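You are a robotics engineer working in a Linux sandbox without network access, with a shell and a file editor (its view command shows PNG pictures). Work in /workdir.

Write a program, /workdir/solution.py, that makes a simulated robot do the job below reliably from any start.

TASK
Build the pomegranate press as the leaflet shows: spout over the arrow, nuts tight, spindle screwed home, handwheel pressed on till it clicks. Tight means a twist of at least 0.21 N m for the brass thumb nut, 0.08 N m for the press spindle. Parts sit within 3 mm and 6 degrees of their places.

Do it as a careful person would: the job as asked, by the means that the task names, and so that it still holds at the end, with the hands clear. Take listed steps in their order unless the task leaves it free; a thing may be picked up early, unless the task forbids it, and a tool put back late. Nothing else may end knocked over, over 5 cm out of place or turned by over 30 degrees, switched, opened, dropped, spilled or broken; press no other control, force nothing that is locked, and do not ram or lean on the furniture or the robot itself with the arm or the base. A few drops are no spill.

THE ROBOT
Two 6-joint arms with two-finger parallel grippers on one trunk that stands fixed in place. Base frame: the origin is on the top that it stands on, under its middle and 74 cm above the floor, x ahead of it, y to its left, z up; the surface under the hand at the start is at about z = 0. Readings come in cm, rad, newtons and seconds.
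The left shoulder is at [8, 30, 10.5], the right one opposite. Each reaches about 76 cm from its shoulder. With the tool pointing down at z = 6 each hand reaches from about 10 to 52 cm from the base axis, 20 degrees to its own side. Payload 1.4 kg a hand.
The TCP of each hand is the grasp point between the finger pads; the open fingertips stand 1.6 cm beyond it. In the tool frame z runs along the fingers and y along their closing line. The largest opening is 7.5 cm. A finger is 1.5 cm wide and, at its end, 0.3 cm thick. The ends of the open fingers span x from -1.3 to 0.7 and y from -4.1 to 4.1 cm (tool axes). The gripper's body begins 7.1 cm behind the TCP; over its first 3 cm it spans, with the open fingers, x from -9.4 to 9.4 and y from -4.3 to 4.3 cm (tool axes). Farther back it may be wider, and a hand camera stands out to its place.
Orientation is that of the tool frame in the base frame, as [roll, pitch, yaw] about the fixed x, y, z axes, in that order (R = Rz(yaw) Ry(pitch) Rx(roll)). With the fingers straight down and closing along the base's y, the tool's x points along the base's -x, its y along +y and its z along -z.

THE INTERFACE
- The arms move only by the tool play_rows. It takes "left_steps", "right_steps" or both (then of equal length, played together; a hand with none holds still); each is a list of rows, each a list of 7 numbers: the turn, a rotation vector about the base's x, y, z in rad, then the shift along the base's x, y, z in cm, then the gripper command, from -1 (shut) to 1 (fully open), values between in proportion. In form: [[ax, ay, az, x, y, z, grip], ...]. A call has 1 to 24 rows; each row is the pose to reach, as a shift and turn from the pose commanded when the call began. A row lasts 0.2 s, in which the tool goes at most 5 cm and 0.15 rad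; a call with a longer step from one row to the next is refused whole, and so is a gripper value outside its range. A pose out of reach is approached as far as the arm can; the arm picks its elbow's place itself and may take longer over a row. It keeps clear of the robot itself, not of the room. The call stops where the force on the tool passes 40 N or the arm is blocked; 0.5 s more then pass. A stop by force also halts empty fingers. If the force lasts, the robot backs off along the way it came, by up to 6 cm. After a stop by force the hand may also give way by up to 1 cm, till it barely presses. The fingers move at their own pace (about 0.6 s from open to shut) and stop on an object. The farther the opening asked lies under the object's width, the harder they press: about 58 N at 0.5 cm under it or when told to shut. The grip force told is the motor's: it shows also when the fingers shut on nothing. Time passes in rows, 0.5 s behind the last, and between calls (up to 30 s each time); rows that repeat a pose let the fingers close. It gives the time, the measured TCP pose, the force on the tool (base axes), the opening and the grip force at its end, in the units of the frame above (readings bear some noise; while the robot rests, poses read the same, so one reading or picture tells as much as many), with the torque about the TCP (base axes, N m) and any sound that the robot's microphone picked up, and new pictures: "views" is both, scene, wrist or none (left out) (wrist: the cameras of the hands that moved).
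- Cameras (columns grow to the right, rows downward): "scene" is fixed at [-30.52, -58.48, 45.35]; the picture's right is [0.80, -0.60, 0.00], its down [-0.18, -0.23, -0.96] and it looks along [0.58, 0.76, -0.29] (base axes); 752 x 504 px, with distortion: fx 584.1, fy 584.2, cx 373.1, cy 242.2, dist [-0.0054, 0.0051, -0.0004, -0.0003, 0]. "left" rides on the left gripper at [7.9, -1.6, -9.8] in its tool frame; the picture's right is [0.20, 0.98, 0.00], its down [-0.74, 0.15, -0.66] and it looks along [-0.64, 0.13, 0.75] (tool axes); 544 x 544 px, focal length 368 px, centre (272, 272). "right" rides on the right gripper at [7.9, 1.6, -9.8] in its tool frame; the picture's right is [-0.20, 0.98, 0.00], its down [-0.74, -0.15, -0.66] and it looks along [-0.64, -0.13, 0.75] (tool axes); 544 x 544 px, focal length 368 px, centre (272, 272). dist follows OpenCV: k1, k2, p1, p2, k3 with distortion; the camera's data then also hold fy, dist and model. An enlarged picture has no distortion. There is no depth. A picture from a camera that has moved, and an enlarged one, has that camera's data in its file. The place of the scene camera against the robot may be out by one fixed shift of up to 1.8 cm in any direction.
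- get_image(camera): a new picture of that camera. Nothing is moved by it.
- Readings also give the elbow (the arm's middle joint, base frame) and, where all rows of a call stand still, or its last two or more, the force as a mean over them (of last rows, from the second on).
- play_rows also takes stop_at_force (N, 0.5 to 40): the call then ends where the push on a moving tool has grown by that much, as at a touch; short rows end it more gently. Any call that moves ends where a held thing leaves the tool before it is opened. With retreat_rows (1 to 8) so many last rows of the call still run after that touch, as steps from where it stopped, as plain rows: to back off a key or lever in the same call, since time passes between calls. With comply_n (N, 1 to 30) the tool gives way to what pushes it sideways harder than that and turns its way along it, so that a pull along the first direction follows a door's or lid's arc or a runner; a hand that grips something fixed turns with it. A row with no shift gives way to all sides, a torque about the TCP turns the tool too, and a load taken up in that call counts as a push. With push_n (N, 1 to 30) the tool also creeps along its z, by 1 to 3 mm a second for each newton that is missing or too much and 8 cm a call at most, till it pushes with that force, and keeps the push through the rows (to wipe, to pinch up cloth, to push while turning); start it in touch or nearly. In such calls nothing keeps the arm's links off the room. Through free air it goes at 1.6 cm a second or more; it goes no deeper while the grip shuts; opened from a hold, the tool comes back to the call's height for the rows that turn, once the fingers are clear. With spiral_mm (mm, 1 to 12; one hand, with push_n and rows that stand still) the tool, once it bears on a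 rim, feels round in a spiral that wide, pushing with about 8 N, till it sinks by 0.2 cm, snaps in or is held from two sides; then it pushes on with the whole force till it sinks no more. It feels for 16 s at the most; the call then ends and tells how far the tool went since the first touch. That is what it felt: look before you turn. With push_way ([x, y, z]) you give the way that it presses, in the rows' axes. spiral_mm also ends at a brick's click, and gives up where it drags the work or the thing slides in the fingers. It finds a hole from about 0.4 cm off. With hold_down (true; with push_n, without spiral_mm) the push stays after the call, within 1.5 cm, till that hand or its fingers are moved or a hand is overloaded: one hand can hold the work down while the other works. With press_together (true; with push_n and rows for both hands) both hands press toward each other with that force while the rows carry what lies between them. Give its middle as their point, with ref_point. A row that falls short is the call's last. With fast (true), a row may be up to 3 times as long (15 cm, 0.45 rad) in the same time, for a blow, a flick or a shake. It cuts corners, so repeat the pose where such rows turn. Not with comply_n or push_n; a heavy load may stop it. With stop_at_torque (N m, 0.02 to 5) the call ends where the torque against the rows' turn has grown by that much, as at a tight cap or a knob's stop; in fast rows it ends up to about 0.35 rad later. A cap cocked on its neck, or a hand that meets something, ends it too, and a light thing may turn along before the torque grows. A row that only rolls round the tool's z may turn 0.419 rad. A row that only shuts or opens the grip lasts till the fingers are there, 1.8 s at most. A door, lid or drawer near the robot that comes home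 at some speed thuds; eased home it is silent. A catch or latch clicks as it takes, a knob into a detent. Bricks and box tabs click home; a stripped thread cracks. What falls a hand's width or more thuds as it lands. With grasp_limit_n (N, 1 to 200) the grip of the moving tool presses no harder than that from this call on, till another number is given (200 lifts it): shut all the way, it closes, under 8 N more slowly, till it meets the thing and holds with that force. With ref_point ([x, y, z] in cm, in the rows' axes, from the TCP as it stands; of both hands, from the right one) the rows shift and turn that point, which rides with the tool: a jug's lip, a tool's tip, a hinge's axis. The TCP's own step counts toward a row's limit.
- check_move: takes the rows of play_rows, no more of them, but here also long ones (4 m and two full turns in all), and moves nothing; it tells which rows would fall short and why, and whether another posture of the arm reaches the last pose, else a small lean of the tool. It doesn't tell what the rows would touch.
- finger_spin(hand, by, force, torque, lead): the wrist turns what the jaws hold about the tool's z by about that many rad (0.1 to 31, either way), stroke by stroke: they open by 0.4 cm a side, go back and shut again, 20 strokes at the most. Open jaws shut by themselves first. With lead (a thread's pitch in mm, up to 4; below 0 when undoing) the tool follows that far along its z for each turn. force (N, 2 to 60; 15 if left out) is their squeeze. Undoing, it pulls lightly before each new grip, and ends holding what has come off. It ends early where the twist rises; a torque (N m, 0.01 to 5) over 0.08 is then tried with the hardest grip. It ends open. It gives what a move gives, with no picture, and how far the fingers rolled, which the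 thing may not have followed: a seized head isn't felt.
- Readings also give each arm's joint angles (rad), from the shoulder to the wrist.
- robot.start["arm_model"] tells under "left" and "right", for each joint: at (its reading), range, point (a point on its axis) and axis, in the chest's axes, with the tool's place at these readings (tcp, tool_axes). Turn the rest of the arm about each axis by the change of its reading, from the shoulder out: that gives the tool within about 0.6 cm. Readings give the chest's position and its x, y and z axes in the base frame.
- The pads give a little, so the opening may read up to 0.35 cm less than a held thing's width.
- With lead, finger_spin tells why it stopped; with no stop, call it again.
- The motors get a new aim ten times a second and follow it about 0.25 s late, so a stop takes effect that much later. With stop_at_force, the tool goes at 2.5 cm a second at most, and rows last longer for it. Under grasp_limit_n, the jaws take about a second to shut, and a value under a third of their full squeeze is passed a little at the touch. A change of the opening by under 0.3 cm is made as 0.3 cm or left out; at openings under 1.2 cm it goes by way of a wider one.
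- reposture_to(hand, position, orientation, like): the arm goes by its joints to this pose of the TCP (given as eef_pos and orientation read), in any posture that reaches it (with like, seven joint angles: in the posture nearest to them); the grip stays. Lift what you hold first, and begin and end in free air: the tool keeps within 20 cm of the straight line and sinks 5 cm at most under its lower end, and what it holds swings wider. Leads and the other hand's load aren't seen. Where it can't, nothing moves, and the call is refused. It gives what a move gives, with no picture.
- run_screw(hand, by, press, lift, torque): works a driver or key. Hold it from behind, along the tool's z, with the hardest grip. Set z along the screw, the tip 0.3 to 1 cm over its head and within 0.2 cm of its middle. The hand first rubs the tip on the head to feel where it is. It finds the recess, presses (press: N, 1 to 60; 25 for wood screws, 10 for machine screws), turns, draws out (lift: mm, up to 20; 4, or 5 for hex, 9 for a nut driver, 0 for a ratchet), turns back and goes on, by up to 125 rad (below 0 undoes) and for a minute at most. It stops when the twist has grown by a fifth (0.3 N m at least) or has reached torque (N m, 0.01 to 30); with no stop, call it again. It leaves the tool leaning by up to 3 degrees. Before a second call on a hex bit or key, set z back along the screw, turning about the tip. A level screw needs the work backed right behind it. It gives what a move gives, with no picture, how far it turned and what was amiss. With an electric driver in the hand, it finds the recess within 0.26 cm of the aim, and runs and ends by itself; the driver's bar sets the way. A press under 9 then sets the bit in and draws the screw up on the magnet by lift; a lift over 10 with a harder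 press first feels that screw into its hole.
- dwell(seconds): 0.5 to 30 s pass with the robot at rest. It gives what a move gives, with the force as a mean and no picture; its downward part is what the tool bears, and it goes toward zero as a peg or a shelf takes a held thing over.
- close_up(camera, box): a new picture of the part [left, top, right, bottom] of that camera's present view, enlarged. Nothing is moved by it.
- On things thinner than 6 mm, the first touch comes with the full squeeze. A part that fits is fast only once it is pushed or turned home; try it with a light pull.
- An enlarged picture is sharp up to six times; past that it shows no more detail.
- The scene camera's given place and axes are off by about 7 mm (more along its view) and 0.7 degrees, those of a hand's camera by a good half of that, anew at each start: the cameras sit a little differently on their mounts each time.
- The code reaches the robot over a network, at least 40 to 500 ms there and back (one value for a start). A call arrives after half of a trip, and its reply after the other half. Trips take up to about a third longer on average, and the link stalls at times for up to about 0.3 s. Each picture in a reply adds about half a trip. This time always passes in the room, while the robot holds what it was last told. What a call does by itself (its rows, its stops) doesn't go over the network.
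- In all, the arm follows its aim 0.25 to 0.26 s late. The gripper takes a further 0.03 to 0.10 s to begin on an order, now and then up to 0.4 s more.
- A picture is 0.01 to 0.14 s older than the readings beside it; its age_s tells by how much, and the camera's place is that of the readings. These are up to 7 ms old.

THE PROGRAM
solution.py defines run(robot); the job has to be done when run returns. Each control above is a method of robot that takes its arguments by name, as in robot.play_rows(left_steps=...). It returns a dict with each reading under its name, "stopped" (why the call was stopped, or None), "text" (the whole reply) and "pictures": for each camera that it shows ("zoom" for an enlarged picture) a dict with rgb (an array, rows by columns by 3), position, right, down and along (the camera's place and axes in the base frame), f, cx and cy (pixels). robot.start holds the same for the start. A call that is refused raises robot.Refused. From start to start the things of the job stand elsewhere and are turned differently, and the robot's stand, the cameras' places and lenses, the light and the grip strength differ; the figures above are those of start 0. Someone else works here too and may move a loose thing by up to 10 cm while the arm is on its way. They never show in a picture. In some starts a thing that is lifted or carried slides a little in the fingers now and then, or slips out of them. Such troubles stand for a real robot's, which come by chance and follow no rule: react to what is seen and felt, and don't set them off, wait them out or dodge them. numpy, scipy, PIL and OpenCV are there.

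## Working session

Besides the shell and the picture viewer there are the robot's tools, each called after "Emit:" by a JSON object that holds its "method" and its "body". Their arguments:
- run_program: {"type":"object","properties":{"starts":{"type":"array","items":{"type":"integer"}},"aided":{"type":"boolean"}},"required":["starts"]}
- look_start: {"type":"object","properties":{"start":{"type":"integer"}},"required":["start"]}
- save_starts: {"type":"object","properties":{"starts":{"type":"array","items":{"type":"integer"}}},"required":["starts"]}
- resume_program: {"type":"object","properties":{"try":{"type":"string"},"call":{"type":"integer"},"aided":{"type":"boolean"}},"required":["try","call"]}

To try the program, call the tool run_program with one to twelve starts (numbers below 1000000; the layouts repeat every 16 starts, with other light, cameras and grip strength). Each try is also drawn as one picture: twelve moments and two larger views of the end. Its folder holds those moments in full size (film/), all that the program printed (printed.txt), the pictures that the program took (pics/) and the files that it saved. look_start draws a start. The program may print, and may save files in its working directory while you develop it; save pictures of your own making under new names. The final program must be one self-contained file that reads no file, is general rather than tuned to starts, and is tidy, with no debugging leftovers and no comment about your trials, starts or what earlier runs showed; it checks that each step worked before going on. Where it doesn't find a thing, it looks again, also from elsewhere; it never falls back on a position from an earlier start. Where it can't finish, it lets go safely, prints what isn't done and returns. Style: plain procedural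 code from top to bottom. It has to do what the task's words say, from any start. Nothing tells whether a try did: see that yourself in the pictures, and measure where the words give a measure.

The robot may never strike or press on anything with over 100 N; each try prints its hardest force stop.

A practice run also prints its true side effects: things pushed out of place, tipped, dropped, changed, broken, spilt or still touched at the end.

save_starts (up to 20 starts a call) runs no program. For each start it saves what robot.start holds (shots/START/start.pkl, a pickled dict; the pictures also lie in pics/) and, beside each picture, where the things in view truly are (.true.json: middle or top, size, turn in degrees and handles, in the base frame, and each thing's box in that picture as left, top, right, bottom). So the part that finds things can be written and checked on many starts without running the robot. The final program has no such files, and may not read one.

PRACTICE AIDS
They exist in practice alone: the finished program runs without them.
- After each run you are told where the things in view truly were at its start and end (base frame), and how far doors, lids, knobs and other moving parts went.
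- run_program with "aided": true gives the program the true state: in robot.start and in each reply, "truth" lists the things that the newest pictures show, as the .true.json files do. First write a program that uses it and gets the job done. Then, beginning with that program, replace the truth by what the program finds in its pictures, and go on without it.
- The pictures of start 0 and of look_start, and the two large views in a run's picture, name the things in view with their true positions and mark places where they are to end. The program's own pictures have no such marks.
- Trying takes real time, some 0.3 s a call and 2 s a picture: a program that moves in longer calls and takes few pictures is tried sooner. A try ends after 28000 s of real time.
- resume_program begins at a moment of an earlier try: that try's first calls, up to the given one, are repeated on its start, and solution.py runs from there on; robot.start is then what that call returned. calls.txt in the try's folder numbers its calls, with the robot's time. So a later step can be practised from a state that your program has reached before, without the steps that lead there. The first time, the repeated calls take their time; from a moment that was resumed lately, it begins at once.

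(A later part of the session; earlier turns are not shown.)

View /workdir/runs/002_start1/pics/000_scene.png

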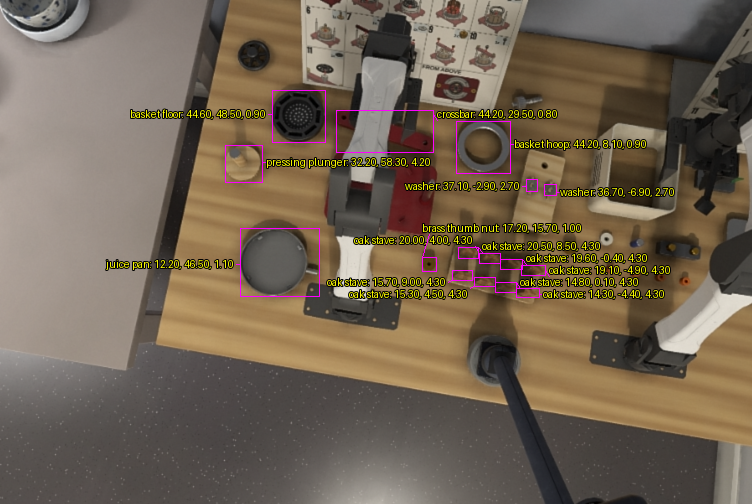

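```bash
cd /workdir; mkdir -p tmp; cat > tmp/mont.py <<'E'
import sys
from PIL import Image, ImageDraw
def mont(files,out,cols,scale=1.0,labels=None):
    ims=[Image.open(f).convert('RGB') if isinstance(f,str) else Image.fromarray(f) for f in files]
    ims=[im.resize((int(im.width*scale),int(im.height*scale)),Image.LANCZOS) for im in ims]
    w=max(i.width for i in ims);h=max(i.height for i in ims)
    rows=(len(ims)+cols-1)//cols
    M=Image.new('RGB',(w*cols,h*rows))
    for k,im in enumerate(ims):
        d=ImageDraw.Draw(im); d.text((4,4),labels[k] if labels else (files[k][-40:] if isinstance(files[k],str) else str(k)),fill=(255,255,0))
        M.paste(im,(k%cols*w,k//cols*h))
    M.save(out)
if __name__=='__main__':
    mont(sys.argv[4:],sys.argv[1],int(sys.argv[2]),float(sys.argv[3]))
E
for g in 0 1 2 3; do f=""; for i in 0 1 2 3; do f="$f shots/$((g*4+i))/pics/000_scene.png"; done; python3 tmp/mont.py tmp/m$g.png 2 1 $f; done
python3 - <<'E'
import json,pickle
for s in range(16):
    st=pickle.load(open(f'shots/{s}/start.pkl','rb'))
    p=st['pictures']['scene']
    print(s,p['position'],p['along'],p['f'],p['rgb'].shape,p.get('model'),st['left_eef_pos'],st['right_eef_pos'],st['chest position'], st['pictures']['left']['f'],st['pictures']['left']['rgb'].shape, st['arm_model']['left']['point'][0], st['arm_model']['right']['point'][0])
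    t=json.load(open(f'shots/{s}/pics/000_scene.true.json'))['things']
    for x in t:
        print('    ',x['name'],x['centre'],x['size'],x['yaw'],x['foot_top_z'],{k:v for k,v in x.items() if k not in('name','centre','size','yaw','tilt','foot_top_z','box')}) if x['name']!='oak stave' else None
    print('     staves',[(x['centre'][:2]) for x in t if x['name']=='oak stave'],[x['yaw'] for x in t if x['name']=='oak stave'][:1])
E
```

```text
0 [-30.52 -58.48  45.35] [ 0.5759  0.7637 -0.2917] 584.1 (504, 752, 3) radial [39.74, 29.5, 11.61] [39.38, -29.59, 12.3] [-0.0, -0.01, 10.49] 368.1 (544, 544, 3) [6.0, 30.0, -4.09] [6.0, -30.0, -4.09]
     juice pan [11.7, 54.2, 1.1] [14.0, 16.4, 2.2] -34.0 [0.0, 2.2] {}
     basket floor [43.6, 48.6, 0.9] [11.4, 11.4, 1.8] -101.0 [0.0, 1.8] {}
     basket hoop [39.8, 9.2, 0.9] [11.1, 11.1, 1.8] -86.0 [0.0, 1.8] {}
     pressing plunger [38.9, 62.1, 4.2] [7.7, 7.7, 8.3] -79.0 [0.0, 8.3] {}
     crossbar [42.6, 28.2, 0.8] [21.8, 3.4, 1.6] -90.0 [0.0, 1.6] {}
     washer [41.1, -3.0, 2.7] [2.4, 2.4, 0.3] -90.0 [2.5, 2.8] {}
     brass thumb nut [14.5, 3.8, 1.0] [2.8, 2.8, 2.0] -57.0 [0.0, 2.0] {}
     brass thumb nut [46.9, 5.2, 1.0] [2.8, 2.8, 2.0] 150.0 [0.0, 2.0] {}
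     staves [[23.0, 10.9], [22.2, 6.4], [21.3, 2.0], [20.4, -2.4], [27.7, 9.9], [26.9, 5.5], [26.0, 1.1], [25.1, -3.3]] [-101.0]
1 [  5.14  25.22 118.01] [ 0.1279  0.0228 -0.9915] 557.5 (504, 752, 3) radial [39.8, 29.53, 11.09] [39.91, -29.56, 11.87] [-0.01, -0.0, 10.51] 368.1 (544, 544, 3) [6.0, 30.0, -4.09] [6.0, -30.0, -4.09]
     juice pan [12.2, 46.5, 1.1] [14.0, 16.4, 2.2] -4.0 [0.0, 2.2] {}
     basket floor [44.6, 48.5, 0.9] [11.4, 11.4, 1.8] -86.0 [0.0, 1.8] {}
     basket hoop [44.2, 8.1, 0.9] [11.1, 11.1, 1.8] -98.0 [0.0, 1.8] {}
     pressing plunger [32.2, 58.3, 4.2] [7.7, 7.7, 8.3] -77.0 [0.0, 8.3] {}
     crossbar [44.2, 29.5, 0.8] [21.8, 3.4, 1.6] -99.0 [0.0, 1.6] {}
     washer [37.1, -2.9, 2.7] [2.4, 2.4, 0.3] -96.0 [2.5, 2.8] {}
     washer [36.7, -6.9, 2.7] [2.4, 2.4, 0.3] -96.0 [2.5, 2.8] {}
     brass thumb nut [17.2, 15.7, 1.0] [2.8, 2.8, 2.0] -51.0 [0.0, 2.0] {}
     staves [[15.7, 9.0], [15.3, 4.5], [14.8, 0.1], [14.3, -4.4], [20.5, 8.5], [20.0, 4.0], [19.6, -0.4], [19.1, -4.9]] [-96.0]
2 [  8.31  17.89 109.38] [ 0.1246 -0.12   -0.9849] 550.7 (504, 752, 3) radial [39.61, 29.51, 11.3] [39.69, -29.56, 11.93] [-0.0, 0.01, 10.51] 368.1 (544, 544, 3) [6.0, 30.0, -4.09] [6.0, -30.0, -4.09]
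     juice pan [26.1, 33.3, 1.1] [14.0, 16.4, 2.2] -59.0 [0.0, 2.2] {}
     basket floor [44.3, 29.0, 0.9] [11.4, 11.4, 1.8] -93.0 [0.0, 1.8] {}
     basket hoop [38.3, -12.9, 0.9] [11.1, 11.1, 1.8] -93.0 [0.0, 1.8] {}
     pressing plunger [43.8, 42.3, 4.2] [7.7, 7.7, 8.3] -161.0 [0.0, 8.3] {}
     crossbar [46.6, 10.3, 0.8] [21.8, 3.4, 1.6] 93.0 [0.0, 1.6] {}
     washer [44.0, -24.1, 2.7] [2.4, 2.4, 0.3] -83.0 [2.5, 2.8] {}
     washer [44.5, -28.1, 2.7] [2.4, 2.4, 0.3] -83.0 [2.5, 2.8] {}
     brass thumb nut [47.7, -17.4, 1.0] [2.8, 2.8, 2.0] -179.0 [0.0, 2.0] {}
     staves [[16.1, -12.5], [16.5, -17.0], [16.8, -21.5], [17.2, -26.0], [20.9, -12.2], [21.3, -16.6], [21.6, -21.1], [22.0, -25.6]] [-86.0]
3 [ -5.13  31.01 111.09] [ 0.2999 -0.0688 -0.9515] 662.9 (504, 752, 3) radial [39.78, 29.52, 11.34] [39.76, -29.51, 11.93] [0.01, 0.01, 10.51] 368.1 (544, 544, 3) [6.0, 30.0, -4.09] [6.0, -30.0, -4.09]
     juice pan [27.6, 52.3, 1.1] [14.0, 16.4, 2.2] -110.0 [0.0, 2.2] {}
     basket floor [45.0, 48.5, 0.9] [11.4, 11.4, 1.8] -90.0 [0.0, 1.8] {}
     basket hoop [33.8, 8.0, 0.9] [11.1, 11.1, 1.8] -83.0 [0.0, 1.8] {}
     pressing plunger [45.9, 61.8, 4.2] [7.7, 7.7, 8.3] -114.0 [0.0, 8.3] {}
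     crossbar [46.8, 28.4, 0.8] [21.8, 3.4, 1.6] -95.0 [0.0, 1.6] {}
     washer [41.1, -3.0, 2.7] [2.4, 2.4, 0.3] -90.0 [2.5, 2.8] {}
     washer [41.1, -7.0, 2.7] [2.4, 2.4, 0.3] -90.0 [2.5, 2.8] {}
     brass thumb nut [30.8, -12.5, 1.0] [2.8, 2.8, 2.0] -115.0 [0.0, 2.0] {}
     staves [[17.4, 12.1], [15.8, 7.9], [14.3, 3.6], [12.7, -0.6], [21.9, 10.4], [20.3, 6.2], [18.8, 2.0], [17.3, -2.2]] [-110.0]
4 [ -7.2    1.51 144.94] [ 0.2562  0.1123 -0.9601] 693.4 (504, 752, 3) radial [39.48, 29.53, 11.37] [39.79, -29.61, 11.94] [0.0, 0.01, 10.49] 368.1 (544, 544, 3) [6.0, 30.0, -4.09] [6.0, -30.0, -4.09]
     juice pan [21.3, 49.5, 1.1] [14.0, 16.4, 2.2] -80.0 [0.0, 2.2] {}
     basket floor [43.8, 47.6, 0.9] [11.4, 11.4, 1.8] -102.0 [0.0, 1.8] {}
     basket hoop [39.3, 9.6, 0.9] [11.1, 11.1, 1.8] -90.0 [0.0, 1.8] {}
     pressing plunger [39.1, 61.3, 4.2] [7.7, 7.7, 8.3] -105.0 [0.0, 8.3] {}
     crossbar [42.3, 27.8, 0.8] [21.8, 3.4, 1.6] -85.0 [0.0, 1.6] {}
     washer [38.5, -3.0, 2.7] [2.4, 2.4, 0.3] -79.0 [2.5, 2.8] {}
     washer [39.3, -6.9, 2.7] [2.4, 2.4, 0.3] -79.0 [2.5, 2.8] {}
     brass thumb nut [59.1, 1.3, 1.0] [2.8, 2.8, 2.0] -140.0 [0.0, 2.0] {}
     staves [[20.6, 8.5], [19.0, 4.3], [17.4, 0.1], [15.7, -4.1], [25.1, 6.8], [23.5, 2.6], [21.8, -1.6], [20.2, -5.8]] [-111.0]
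5 [-29.89 -69.79 103.91] [ 0.4246  0.6116 -0.6676] 693.4 (504, 752, 3) radial [39.62, 29.57, 11.96] [39.44, -29.48, 12.11] [0.01, 0.02, 10.5] 368.1 (544, 544, 3) [6.0, 30.0, -4.09] [6.0, -30.0, -4.09]
     juice pan [27.1, 48.7, 1.1] [14.0, 16.4, 2.2] -90.0 [0.0, 2.2] {}
     basket floor [43.5, 48.0, 0.9] [11.4, 11.4, 1.8] -87.0 [0.0, 1.8] {}
     basket hoop [41.6, 6.4, 0.9] [11.1, 11.1, 1.8] -88.0 [0.0, 1.8] {}
     pressing plunger [41.5, 62.2, 4.2] [7.7, 7.7, 8.3] 0.0 [0.0, 8.3] {}
     crossbar [42.0, 26.9, 0.8] [21.8, 3.4, 1.6] -83.0 [0.0, 1.6] {}
     washer [48.5, -8.3, 2.7] [2.4, 2.4, 0.3] -82.0 [2.5, 2.8] {}
     brass thumb nut [45.9, 22.6, 1.0] [2.8, 2.8, 2.0] 169.0 [0.0, 2.0] {}
     brass thumb nut [17.8, -10.9, 1.0] [2.8, 2.8, 2.0] -102.0 [0.0, 2.0] {}
     staves [[14.2, 11.6], [14.9, 7.1], [15.6, 2.7], [16.4, -1.8], [18.9, 12.3], [19.6, 7.9], [20.4, 3.5], [21.1, -1.0]] [-81.0]
6 [ -1.29 -51.4   83.02] [ 0.2683  0.6563 -0.7052] 624.5 (504, 752, 3) radial [39.64, 29.5, 11.26] [39.64, -29.52, 11.95] [-0.02, -0.01, 10.48] 368.1 (544, 544, 3) [6.0, 30.0, -4.09] [6.0, -30.0, -4.09]
     juice pan [19.8, 50.5, 1.1] [14.0, 16.4, 2.2] -84.0 [0.0, 2.2] {}
     basket floor [43.1, 48.8, 0.9] [11.4, 11.4, 1.8] -72.0 [0.0, 1.8] {}
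     basket hoop [43.0, 7.9, 0.9] [11.1, 11.1, 1.8] -82.0 [0.0, 1.8] {}
     pressing plunger [34.7, 62.2, 4.2] [7.7, 7.7, 8.3] -82.0 [0.0, 8.3] {}
     crossbar [43.3, 28.1, 0.8] [21.8, 3.4, 1.6] -80.0 [0.0, 1.6] {}
     washer [40.5, -9.2, 2.7] [2.4, 2.4, 0.3] -89.0 [2.5, 2.8] {}
     brass thumb nut [41.6, 5.6, 1.0] [2.8, 2.8, 2.0] 89.0 [0.0, 2.0] {}
     brass thumb nut [45.4, 12.1, 2.8] [2.8, 2.8, 2.0] 108.0 [1.8, 3.8] {}
     staves [[14.9, 11.3], [15.6, 6.9], [16.2, 2.4], [16.9, -2.0], [19.7, 12.0], [20.3, 7.6], [21.0, 3.1], [21.6, -1.4]] [-82.0]
7 [-14.04 -24.31  96.77] [ 0.3703  0.3939 -0.8413] 682.0 (504, 752, 3) radial [39.66, 29.55, 11.03] [39.82, -29.5, 11.9] [0.01, -0.01, 10.51] 368.1 (544, 544, 3) [6.0, 30.0, -4.09] [6.0, -30.0, -4.09]
     juice pan [14.0, 50.9, 1.1] [14.0, 16.4, 2.2] 61.0 [0.0, 2.2] {}
     basket floor [41.0, 50.1, 0.9] [11.4, 11.4, 1.8] 90.0 [0.0, 1.8] {}
     basket hoop [38.6, 8.2, 0.9] [11.1, 11.1, 1.8] -96.0 [0.0, 1.8] {}
     crossbar [44.3, 29.5, 0.8] [21.8, 3.4, 1.6] 82.0 [0.0, 1.6] {}
     washer [45.5, -6.5, 2.7] [2.4, 2.4, 0.3] -96.0 [2.5, 2.8] {}
     washer [45.1, -10.5, 2.7] [2.4, 2.4, 0.3] -96.0 [2.5, 2.8] {}
     brass thumb nut [17.6, -5.4, 1.0] [2.8, 2.8, 2.0] -141.0 [0.0, 2.0] {}
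     brass thumb nut [51.8, -11.0, 2.8] [2.8, 2.8, 2.0] 12.0 [1.8, 3.8] {}
     staves [[23.5, 12.0], [23.4, 7.5], [23.3, 3.0], [23.2, -1.5], [28.3, 11.9], [28.2, 7.4], [28.1, 2.9], [28.0, -1.6]] [-91.0]
8 [-11.12 103.77  99.71] [ 0.3262 -0.5061 -0.7984] 539.6 (504, 752, 3) radial [39.82, 29.51, 12.07] [39.44, -29.61, 12.01] [-0.01, 0.01, 10.52] 368.1 (544, 544, 3) [6.0, 30.0, -4.09] [6.0, -30.0, -4.09]
     juice pan [4.2, 64.0, 1.1] [14.0, 16.4, 2.2] 158.0 [0.0, 2.2] {}
     basket floor [38.9, 72.8, 0.9] [11.4, 11.4, 1.8] -92.0 [0.0, 1.8] {}
     basket hoop [33.4, 34.4, 0.9] [11.1, 11.1, 1.8] -89.0 [0.0, 1.8] {}
     pressing plunger [38.0, 87.4, 4.2] [7.7, 7.7, 8.3] -30.0 [0.0, 8.3] {}
     crossbar [39.9, 54.0, 0.8] [21.8, 3.4, 1.6] -86.0 [0.0, 1.6] {}
     washer [36.1, 22.0, 2.7] [2.4, 2.4, 0.3] -90.0 [2.5, 2.8] {}
     washer [36.1, 18.0, 2.7] [2.4, 2.4, 0.3] -90.0 [2.5, 2.8] {}
     brass thumb nut [36.0, 54.7, 1.0] [2.8, 2.8, 2.0] -41.0 [0.0, 2.0] {}
     brass thumb nut [34.5, 12.5, 1.0] [2.8, 2.8, 2.0] -37.0 [0.0, 2.0] {}
     press spindle [52.3, 19.4, 1.2] [2.8, 2.8, 7.2] 48.0 [-1.3, 3.7] {}
     staves [[14.8, 30.3], [15.3, 25.9], [19.5, 30.9], [20.1, 26.4], [20.6, 22.0], [21.1, 17.5]] [-83.0]
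9 [ -3.98 -34.03  93.54] [ 0.2534  0.4067 -0.8777] 617.2 (504, 752, 3) radial [39.64, 29.54, 11.31] [39.8, -29.55, 11.94] [0.0, -0.0, 10.48] 368.1 (544, 544, 3) [6.0, 30.0, -4.09] [6.0, -30.0, -4.09]
     juice pan [23.0, 33.1, 1.1] [14.0, 16.4, 2.2] -96.0 [0.0, 2.2] {}
     basket floor [42.6, 29.3, 0.9] [11.4, 11.4, 1.8] -103.0 [0.0, 1.8] {}
     basket hoop [38.1, -12.6, 0.9] [11.1, 11.1, 1.8] -5.0 [0.0, 1.8] {}
     pressing plunger [37.4, 43.2, 4.2] [7.7, 7.7, 8.3] -89.0 [0.0, 8.3] {}
     crossbar [44.2, 9.0, 0.8] [21.8, 3.4, 1.6] -100.0 [0.0, 1.6] {}
     washer [42.2, -23.1, 2.7] [2.4, 2.4, 0.3] -94.0 [2.5, 2.8] {}
     washer [41.9, -27.1, 2.7] [2.4, 2.4, 0.3] -94.0 [2.5, 2.8] {}
     brass thumb nut [39.8, 4.6, 1.3] [2.8, 2.8, 2.0] -91.0 [-0.5, 3.1] {}
     staves [[19.1, -10.4], [19.1, -14.9], [19.2, -19.4], [19.2, -23.9], [23.9, -10.3], [23.9, -14.8], [24.0, -19.3], [24.0, -23.8]] [-89.0]
10 [-21.8  -41.78  70.14] [ 0.5287  0.5238 -0.6679] 629.2 (504, 752, 3) radial [39.48, 29.5, 11.3] [39.7, -29.55, 11.93] [0.01, 0.0, 10.49] 368.1 (544, 544, 3) [6.0, 30.0, -4.09] [6.0, -30.0, -4.09]
     juice pan [24.1, 29.4, 1.1] [14.0, 16.4, 2.2] -4.0 [0.0, 2.2] {}
     basket floor [43.0, 28.2, 0.9] [11.4, 11.4, 1.8] -101.0 [0.0, 1.8] {}
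     basket hoop [43.8, -12.3, 0.9] [11.1, 11.1, 1.8] 175.0 [0.0, 1.8] {}
     pressing plunger [41.8, 46.0, 4.2] [7.7, 7.7, 8.3] -131.0 [0.0, 8.3] {}
     crossbar [44.0, 8.8, 0.8] [21.8, 3.4, 1.6] -76.0 [0.0, 1.6] {}
     washer [44.3, -25.4, 2.7] [2.4, 2.4, 0.3] -72.0 [2.5, 2.8] {}
     washer [45.6, -29.2, 2.7] [2.4, 2.4, 0.3] -72.0 [2.5, 2.8] {}
     brass thumb nut [12.9, -14.4, 1.0] [2.8, 2.8, 2.0] -107.0 [0.0, 2.0] {}
     staves [[21.7, -8.8], [21.8, -13.3], [21.8, -17.8], [21.9, -22.3], [26.5, -8.8], [26.6, -13.3], [26.6, -17.8], [26.7, -22.3]] [-89.0]
11 [-19.9   15.21 141.64] [ 0.3329  0.0158 -0.9428] 693.4 (504, 752, 3) radial [39.72, 29.46, 11.25] [39.7, -29.52, 11.91] [-0.01, -0.01, 10.5] 368.1 (544, 544, 3) [6.0, 30.0, -4.09] [6.0, -30.0, -4.09]
     juice pan [16.6, 48.3, 1.1] [14.0, 16.4, 2.2] -87.0 [0.0, 2.2] {}
     basket floor [45.0, 49.9, 0.9] [11.4, 11.4, 1.8] -87.0 [0.0, 1.8] {}
     basket hoop [37.4, 9.0, 0.9] [11.1, 11.1, 1.8] -90.0 [0.0, 1.8] {}
     pressing plunger [40.6, 62.4, 4.2] [7.7, 7.7, 8.3] -83.0 [0.0, 8.3] {}
     crossbar [45.0, 29.0, 0.8] [21.8, 3.4, 1.6] -79.0 [0.0, 1.6] {}
     washer [44.2, -4.2, 2.7] [2.4, 2.4, 0.3] -103.0 [2.5, 2.8] {}
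     washer [43.3, -8.1, 2.7] [2.4, 2.4, 0.3] -103.0 [2.5, 2.8] {}
     brass thumb nut [48.4, 9.4, 1.0] [2.8, 2.8, 2.0] -95.0 [0.0, 2.0] {}
     staves [[21.0, 7.6], [21.8, 3.1], [22.6, -1.3], [23.4, -5.7], [25.7, 8.4], [26.5, 4.0], [27.3, -0.4], [28.1, -4.8]] [-79.0]
12 [  6.85  25.56 113.04] [ 0.1528 -0.0179 -0.9881] 507.6 (504, 752, 3) radial [39.55, 29.58, 11.29] [39.69, -29.52, 11.93] [-0.0, -0.0, 10.52] 368.1 (544, 544, 3) [6.0, 30.0, -4.09] [6.0, -30.0, -4.09]
     juice pan [18.5, 53.8, 1.1] [14.0, 16.4, 2.2] 55.0 [0.0, 2.2] {}
     basket floor [38.3, 48.1, 0.9] [11.4, 11.4, 1.8] -71.0 [0.0, 1.8] {}
     basket hoop [39.2, 7.8, 0.9] [11.1, 11.1, 1.8] 179.0 [0.0, 1.8] {}
     pressing plunger [36.8, 61.8, 4.2] [7.7, 7.7, 8.3] -69.0 [0.0, 8.3] {}
     crossbar [43.4, 27.2, 0.8] [21.8, 3.4, 1.6] -80.0 [0.0, 1.6] {}
     washer [40.3, -3.7, 2.7] [2.4, 2.4, 0.3] -88.0 [2.5, 2.8] {}
     washer [40.4, -7.7, 2.7] [2.4, 2.4, 0.3] -88.0 [2.5, 2.8] {}
     brass thumb nut [16.4, 6.3, 1.0] [2.8, 2.8, 2.0] 144.0 [0.0, 2.0] {}
     staves [[22.1, 10.3], [22.1, 5.8], [22.1, 1.3], [22.1, -3.2], [26.9, 10.3], [26.9, 5.8], [26.9, 1.3], [26.9, -3.2]] [-90.0]
13 [-19.34 -52.94  71.61] [ 0.4741  0.6735 -0.5671] 693.4 (504, 752, 3) radial [39.81, 29.55, 10.7] [39.71, -29.53, 11.93] [0.01, -0.01, 10.5] 368.1 (544, 544, 3) [6.0, 30.0, -4.09] [6.0, -30.0, -4.09]
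     juice pan [13.2, 51.6, 1.1] [14.0, 16.4, 2.2] -133.0 [0.0, 2.2] {}
     basket floor [41.3, 48.0, 0.9] [11.4, 11.4, 1.8] -103.0 [0.0, 1.8] {}
     basket hoop [43.0, 8.2, 0.9] [11.1, 11.1, 1.8] -93.0 [0.0, 1.8] {}
     pressing plunger [43.3, 62.6, 4.2] [7.7, 7.7, 8.3] -92.0 [0.0, 8.3] {}
     crossbar [41.6, 28.3, 0.8] [21.8, 3.4, 1.6] -86.0 [0.0, 1.6] {}
     washer [35.6, -5.5, 2.7] [2.4, 2.4, 0.3] -96.0 [2.5, 2.8] {}
     washer [35.2, -9.5, 2.7] [2.4, 2.4, 0.3] -96.0 [2.5, 2.8] {}
     brass thumb nut [42.8, -4.3, 2.8] [2.8, 2.8, 2.0] -18.0 [1.8, 3.8] {}
     staves [[13.5, 23.2], [13.1, 18.8], [12.6, 14.3], [12.2, 9.8], [18.3, 22.8], [17.8, 18.3], [17.4, 13.8], [17.0, 9.4]] [-95.0]
14 [ -6.04  14.01 113.22] [ 0.2913  0.0269 -0.9563] 667.1 (504, 752, 3) radial [39.77, 29.48, 11.47] [39.71, -29.55, 11.93] [-0.0, -0.0, 10.5] 368.1 (544, 544, 3) [6.0, 30.0, -4.09] [6.0, -30.0, -4.09]
     juice pan [20.5, 50.6, 1.1] [14.0, 16.4, 2.2] -87.0 [0.0, 2.2] {}
     basket floor [45.2, 49.3, 0.9] [11.4, 11.4, 1.8] -87.0 [0.0, 1.8] {}
     basket hoop [39.0, 6.4, 0.9] [11.1, 11.1, 1.8] -102.0 [0.0, 1.8] {}
     pressing plunger [36.9, 62.7, 4.2] [7.7, 7.7, 8.3] -80.0 [0.0, 8.3] {}
     crossbar [44.9, 29.9, 0.8] [21.8, 3.4, 1.6] 96.0 [0.0, 1.6] {}
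     washer [45.1, -4.4, 2.7] [2.4, 2.4, 0.3] -89.0 [2.5, 2.8] {}
     washer [45.2, -8.4, 2.7] [2.4, 2.4, 0.3] -89.0 [2.5, 2.8] {}
     brass thumb nut [52.3, 2.2, 1.0] [2.8, 2.8, 2.0] 115.0 [0.0, 2.0] {}
     staves [[14.5, 7.7], [17.1, 4.0], [19.7, 0.4], [22.3, -3.3], [18.5, 10.5], [21.1, 6.8], [23.6, 3.1], [26.2, -0.6]] [-55.0]
15 [-29.16 -47.4   65.62] [ 0.5402  0.6493 -0.5354] 580.5 (504, 752, 3) radial [39.67, 29.48, 11.31] [39.61, -29.56, 11.98] [0.0, -0.02, 10.51] 368.1 (544, 544, 3) [6.0, 30.0, -4.09] [6.0, -30.0, -4.09]
     juice pan [11.4, 51.0, 1.1] [14.0, 16.4, 2.2] -109.0 [0.0, 2.2] {}
     basket floor [38.8, 46.8, 0.9] [11.4, 11.4, 1.8] -89.0 [0.0, 1.8] {}
     basket hoop [40.0, 8.0, 0.9] [11.1, 11.1, 1.8] -88.0 [0.0, 1.8] {}
     pressing plunger [30.7, 60.2, 4.2] [7.7, 7.7, 8.3] -51.0 [0.0, 8.3] {}
     crossbar [44.4, 27.6, 0.8] [21.8, 3.4, 1.6] 77.0 [0.0, 1.6] {}
     washer [42.3, -4.4, 2.7] [2.4, 2.4, 0.3] -71.0 [2.5, 2.8] {}
     washer [43.6, -8.2, 2.7] [2.4, 2.4, 0.3] -71.0 [2.5, 2.8] {}
     brass thumb nut [46.9, 15.0, 1.0] [2.8, 2.8, 2.0] 103.0 [0.0, 2.0] {}
     staves [[23.2, 8.6], [22.4, 4.2], [21.6, -0.3], [20.8, -4.7], [27.9, 7.8], [27.1, 3.3], [26.3, -1.1], [25.5, -5.5]] [-100.0]
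```

View /workdir/tmp/m0.png

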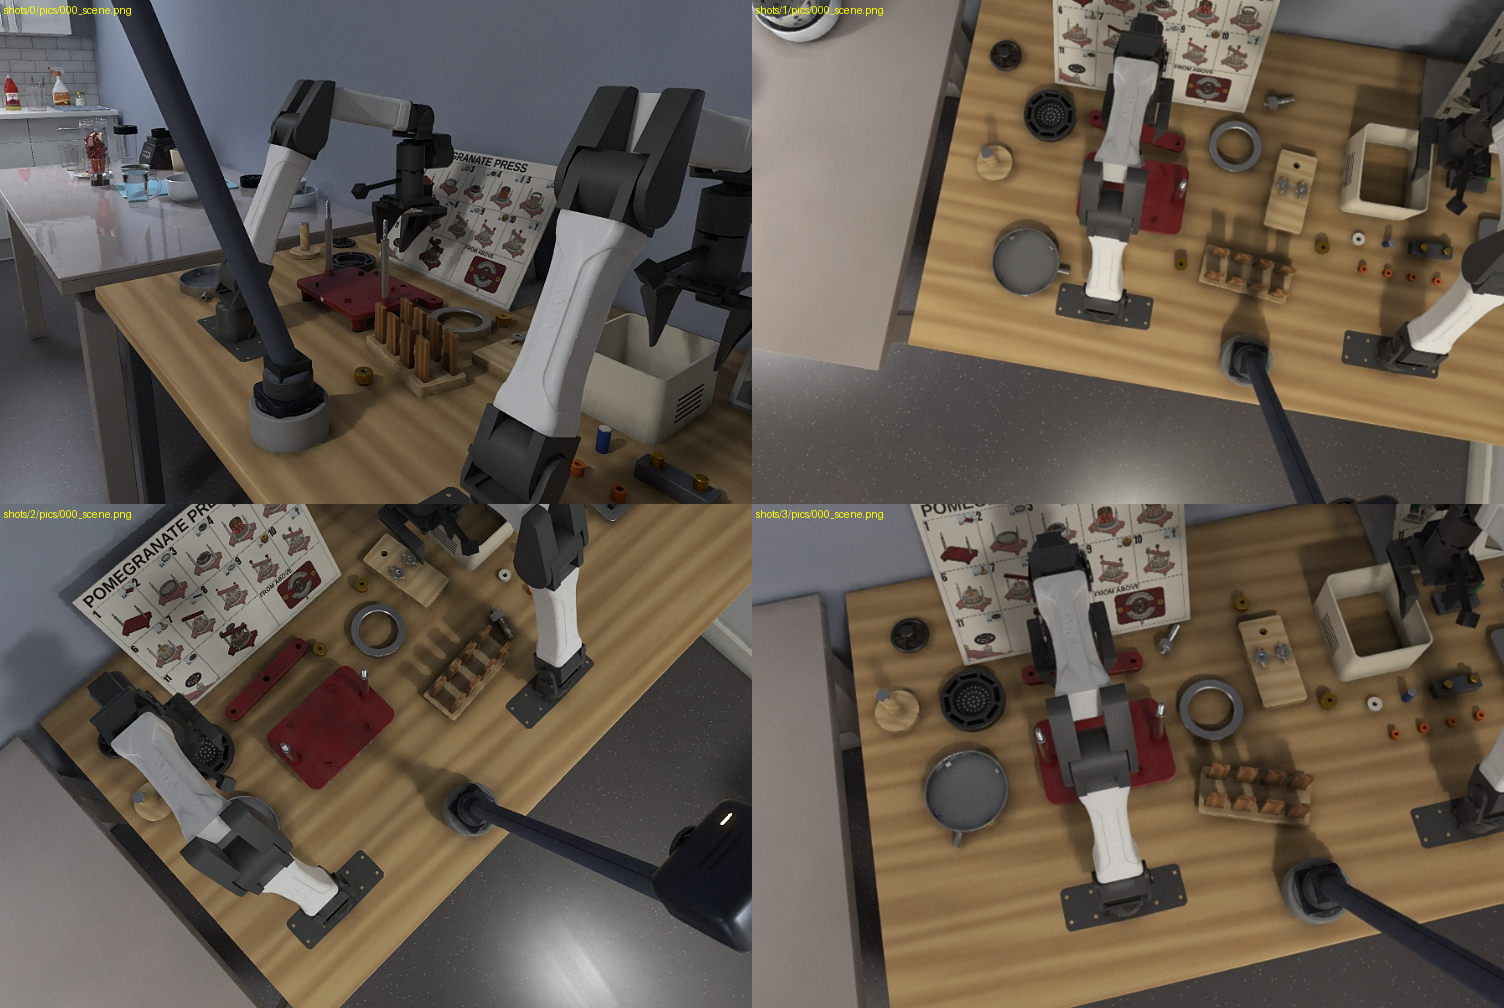

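View /workdir/tmp/m1.png

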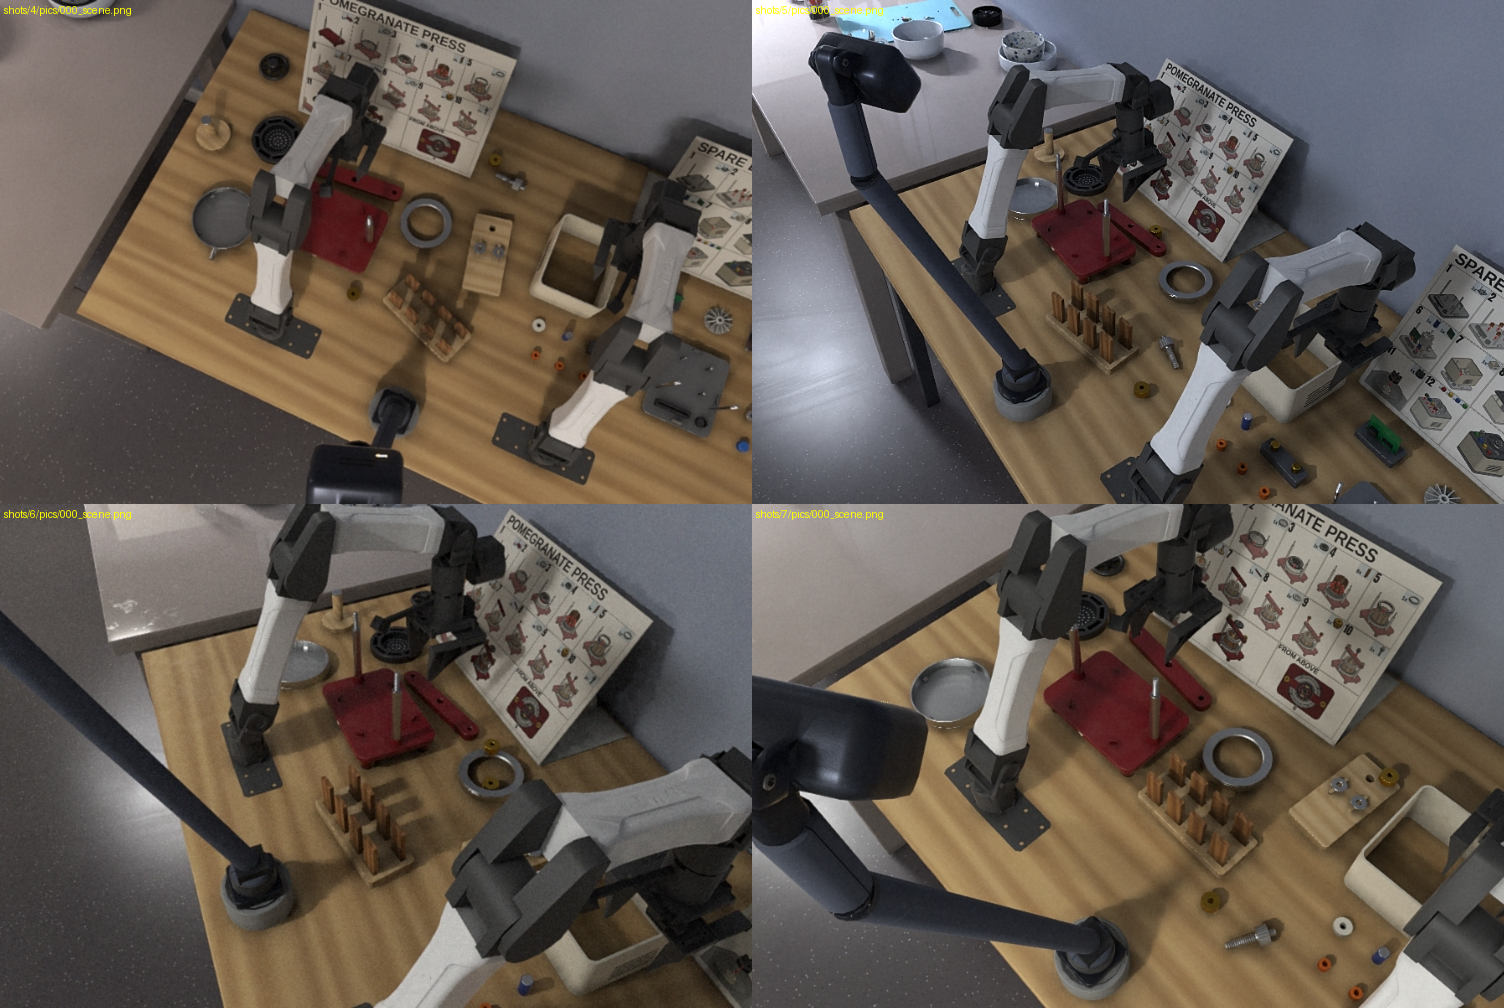

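View /workdir/tmp/m2.png

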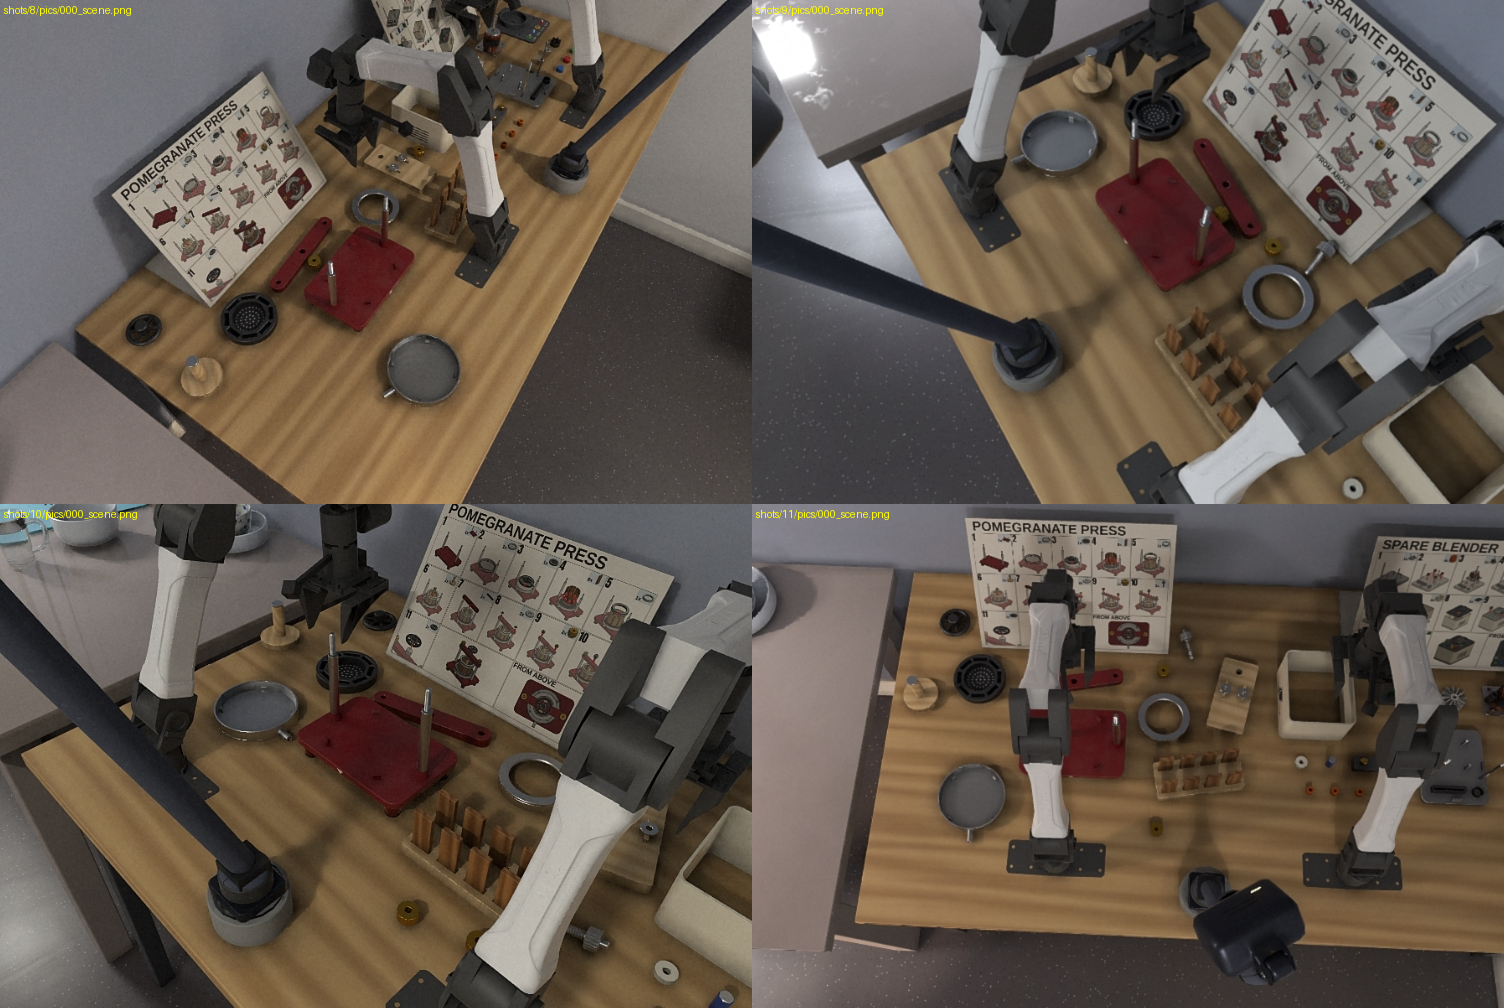

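View /workdir/tmp/m3.png

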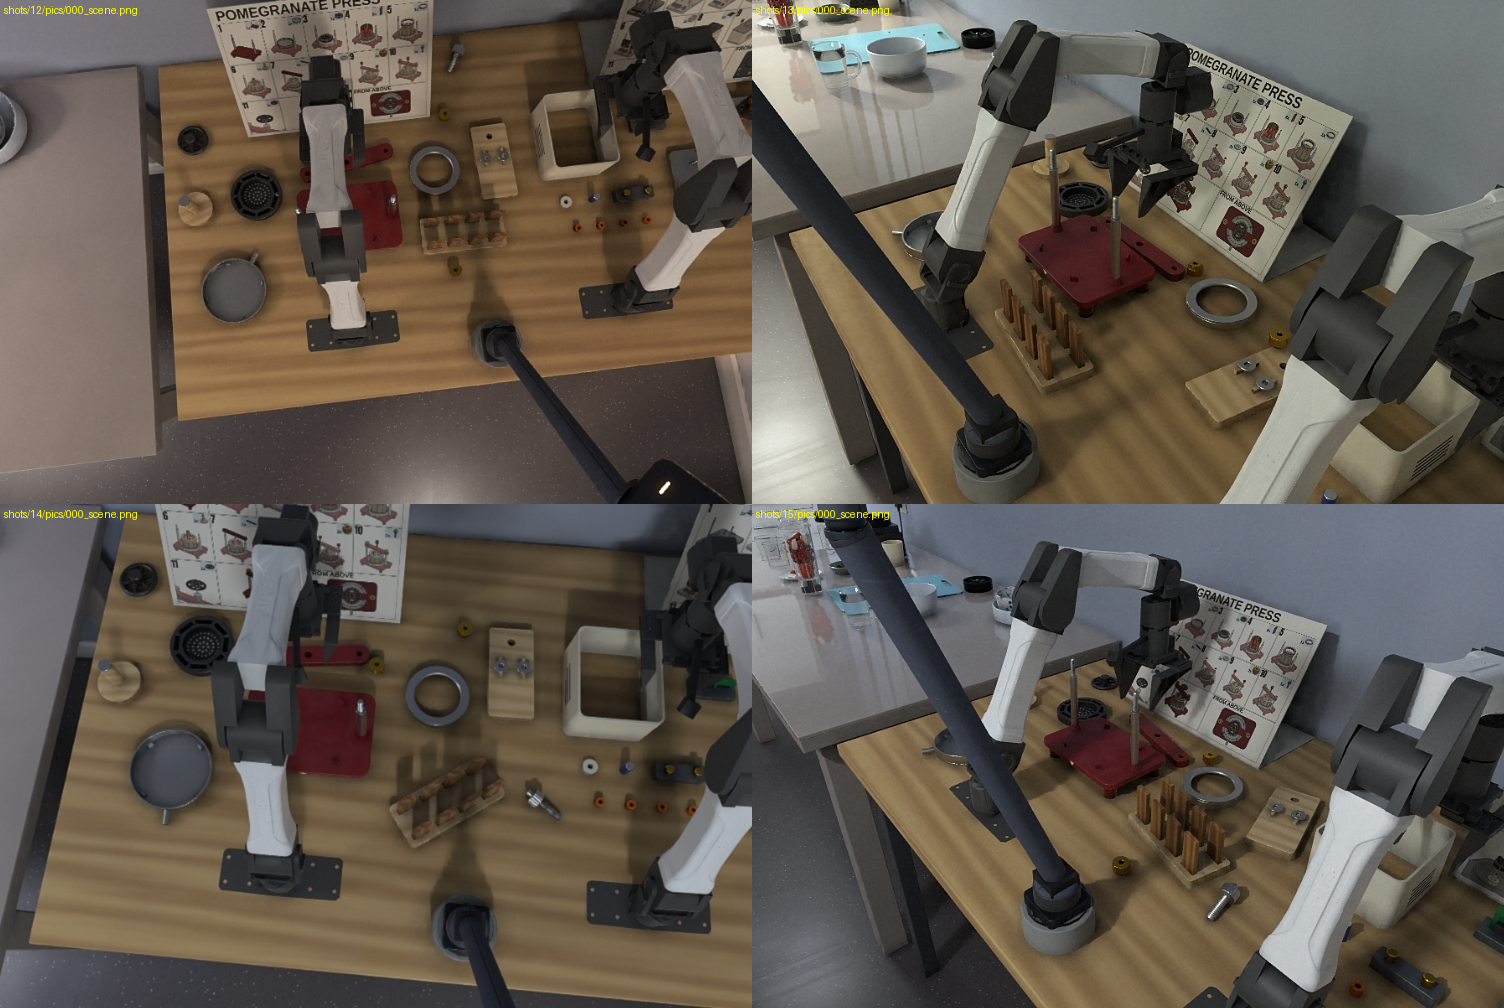

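```bash
cd /workdir; cat > solution.py <<'E'
import numpy as np, json, pickle
from PIL import Image
def run(robot):
    print([m for m in dir(robot) if not m.startswith('_')])
    s=robot.start
    print(json.dumps(s.get('truth'),default=str))
    r=robot.close_up(camera='scene',box=[450,0,752,270])
    print(r['text']); print({k:v for k,v in r['pictures']['zoom'].items() if k!='rgb'}, r['pictures']['zoom']['rgb'].shape)
    for b in ([490,0,610,90],[570,20,690,110],[630,70,750,160],[470,40,590,130],[540,80,660,170],[600,130,720,220],[445,65,565,175],[540,160,640,250],[330,110,500,300]):
        r=robot.close_up(camera='scene',box=b)
    print(json.dumps(r.get('truth'),default=str))
E
```

```text
(no output)
```

Emit:
{"method": "run_program", "body": {"starts": [9], "aided": true}}

```text
start 9: the program ran to its end; ended at 5 s after 10 calls; force stops 0; side effects: none; picture: runs/003_start9/film.png
truly, at the start (base frame, cm): juice pan middle [23.0, 33.1, 1.1], turned -96.0 degrees; basket floor middle [42.6, 29.3, 0.9], turned -103.0 degrees; oak stave middle [19.1, -10.4, 4.3], turned -89.0 degrees; oak stave middle [19.1, -14.9, 4.3], turned -89.0 degrees; oak stave middle [19.2, -19.4, 4.3], turned -89.0 degrees; oak stave middle [19.2, -23.9, 4.3], turned -89.0 degrees; oak stave middle [23.9, -10.3, 4.3], turned -89.0 degrees; oak stave middle [23.9, -14.8, 4.3], turned -89.0 degrees; oak stave middle [24.0, -19.3, 4.3], turned -89.0 degrees; oak stave middle [24.0, -23.8, 4.3], turned -89.0 degrees; basket hoop middle [38.1, -12.6, 0.9], turned -5.0 degrees; pressing plunger middle [37.4, 43.2, 4.2], turned -89.0 degrees; crossbar middle [44.2, 9.0, 0.8], turned -100.0 degrees; washer middle [42.2, -23.1, 2.7], turned -94.0 degrees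; washer middle [41.9, -27.1, 2.7], turned -94.0 degrees; brass thumb nut middle [39.8, 4.6, 1.3], turned -91.0 degrees
truly, at the end (base frame, cm): juice pan middle [23.0, 33.1, 1.1], turned -96.0 degrees; basket floor middle [42.6, 29.3, 0.9], turned -103.0 degrees; oak stave middle [19.1, -10.4, 4.3], turned -89.0 degrees; oak stave middle [19.1, -14.9, 4.3], turned -89.0 degrees; oak stave middle [19.2, -19.4, 4.3], turned -89.0 degrees; oak stave middle [19.2, -23.9, 4.3], turned -89.0 degrees; oak stave middle [23.9, -10.3, 4.3], turned -89.0 degrees; oak stave middle [23.9, -14.8, 4.3], turned -89.0 degrees; oak stave middle [24.0, -19.3, 4.3], turned -89.0 degrees; oak stave middle [24.0, -23.8, 4.3], turned -89.0 degrees; basket hoop middle [38.1, -12.6, 0.9], turned -5.0 degrees; pressing plunger middle [37.4, 43.2, 4.2], turned -89.0 degrees; crossbar middle [44.2, 9.0, 0.8], turned -100.0 degrees; washer middle [42.2, -23.1, 2.7], turned -94.0 degrees; washer middle [41.9, -27.1, 2.7], turned -94.0 degrees; brass thumb nut middle [39.8, 4.6, 1.3], turned -91.0 degrees
 "brass thumb nut", "centre": [39.8, 4.6, 1.3], "size": [2.8, 2.8, 2.0], "yaw": -91.0, "tilt": 90, "foot_top_z": [-0.5, 3.1]}]
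1.86 times; it has an f, cx and cy of its own
{'position': array([ -3.98, -34.03,  93.54]), 'right': array([ 0.8487, -0.5288,  0.    ]), 'down': array([-0.4641, -0.7449, -0.4792]), 'along': array([ 0.2534,  0.4067, -0.8777]), 'f': 1149.4, 'cx': 14.8, 'cy': 451.3, 'age_s': 0.034} (503, 752, 3)
[{"name": "juice pan", "centre": [23.0, 33.1, 1.1], "size": [14.0, 16.4, 2.2], "yaw": -96.0, "tilt": 0, "foot_top_z": [0.0, 2.2]}, {"name": "basket floor", "centre": [42.6, 29.3, 0.9], "size": [11.4, 11.4, 1.8], "yaw": -103.0, "tilt": 0, "foot_top_z": [0.0, 1.8]}, {"name": "oak stave", "centre": [19.1, -10.4, 4.3], "size": [2.9, 0.8, 7.5], "yaw": -89.0, "tilt": 0, "foot_top_z": [0.5, 8.0]}, {"name": "oak stave", "centre": [19.1, -14.9, 4.3], "size": [2.9, 0.8, 7.5], "yaw": -89.0, "tilt": 0, "foot_top_z": [0.5, 8.0]}, {"name": "oak stave", "centre": [19.2, -19.4, 4.3], "size": [2.9, 0.8, 7.5], "yaw": -89.0, "tilt": 0, "foot_top_z": [0.5, 8.0]}, {"name": "oak stave", "centre": [19.2, -23.9, 4.3], "size": [2.9, 0.8, 7.5], "yaw": -89.0, "tilt": 0, "foot_top_z": [0.5, 8.0]}, {"name": "oak stave", "centre": [23.9, -10.3, 4.3], "size": [2.9, 0.8, 7.5], "yaw": -89.0, "tilt": 0, "foot_top_z": [0.5, 8.0]}, {"name": "oak stave", "centre": [23.9, -14.8, 4.3], "size": [2.9, 0.8, 7.5], "yaw": -89.0, "tilt": 0, "foot_top_z": [0.5, 8.0]}, {"name": "oak stave", "centre": [24.0, -19.3, 4.3], "size": [2.9, 0.8, 7.5], "yaw": -89.0, "tilt": 0, "foot_top_z": [0.5, 8.0]}, {"name": "oak stave", "centre": [24.0, -23.8, 4.3], "size": [2.9, 0.8, 7.5], "yaw": -89.0, "tilt": 0, "foot_top_z": [0.5, 8.0]}, {"name": "basket hoop", "centre": [38.1, -12.6, 0.9], "size": [11.1, 11.1, 1.8], "yaw": -5.0, "tilt": 0, "foot_top_z": [0.0, 1.8]}, {"name": "pressing plunger", "centre": [37.4, 43.2, 4.2], "size": [7.7, 7.7, 8.3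], "yaw": -89.0, "tilt": 0, "foot_top_z": [0.0, 8.3]}, {"name": "crossbar", "centre": [44.2, 9.0, 0.8], "size": [21.8, 3.4, 1.6], "yaw": -100.0, "tilt": 0, "foot_top_z": [0.0, 1.6]}, {"name": "washer", "centre": [42.2, -23.1, 2.7], "size": [2.4, 2.4, 0.3], "yaw": -94.0, "tilt": 0, "foot_top_z": [2.5, 2.8]}, {"name": "washer", "centre": [41.9, -27.1, 2.7], "size": [2.4, 2.4, 0.3], "yaw": -94.0, "tilt": 0, "foot_top_z": [2.5, 2.8]}, {"name": "brass thumb nut", "centre": [39.8, 4.6, 1.3], "size": [2.8, 2.8, 2.0], "yaw": -91.0, "tilt": 90, "foot_top_z": [-0.5, 3.1]}]
```

```bash
cd /workdir; ls -R runs/003_start9; head -c 600 runs/003_start9/printed.txt; cat runs/003_start9/calls.txt; python3 tmp/mont.py tmp/a.png 2 1 runs/003_start9/pics/00[2-5]*.png;  python3 tmp/mont.py tmp/b.png 2 1 runs/003_start9/pics/00[6-9]*.png
```

```text
runs/003_start9:
calls.txt
film
film.png
pics
printed.txt
solution.py

runs/003_start9/film:
00_0s.png
01_0s.png
02_0s.png
03_0s.png
04_0s.png
05_0s.png
06_5s.png
07_5s.png
08_5s.png
09_5s.png
10_5s.png
11_5s.png

runs/003_start9/pics:
000_left.json
000_left.png
000_right.json
000_right.png
000_scene.json
000_scene.png
001_zoom.json
001_zoom.png
002_zoom.json
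002_zoom.png
003_zoom.json
003_zoom.png
004_zoom.json
004_zoom.png
005_zoom.json
005_zoom.png
006_zoom.json
006_zoom.png
007_zoom.json
007_zoom.png
008_zoom.json
008_zoom.png
009_zoom.json
009_zoom.png
010_zoom.json
010_zoom.png
['Refused', 'start']
[{"name": "juice pan", "centre": [23.0, 33.1, 1.1], "size": [14.0, 16.4, 2.2], "yaw": -96.0, "tilt": 0, "foot_top_z": [0.0, 2.2]}, {"name": "basket floor", "centre": [42.6, 29.3, 0.9], "size": [11.4, 11.4, 1.8], "yaw": -103.0, "tilt": 0, "foot_top_z": [0.0, 1.8]}, {"name": "oak stave", "centre": [19.1, -10.4, 4.3], "size": [2.9, 0.8, 7.5], "yaw": -89.0, "tilt": 0, "foot_top_z": [0.5, 8.0]}, {"name": "oak stave", "centre": [19.1, -14.9, 4.3], "size": [2.9, 0.8, 7.5], "yaw": -89.0, "tilt": 0, "foot_top_z": [0.5, 8.0]}, {"name": "oak stave", "centre": [19.2, -19.4, 4.3], "siz1 0.2 s close_up
2 0.7 s close_up
3 1.2 s close_up
4 1.7 s close_up
5 2.2 s close_up
6 2.7 s close_up
7 3.1 s close_up
8 3.6 s close_up
9 4.2 s close_up
10 4.7 s close_up
```

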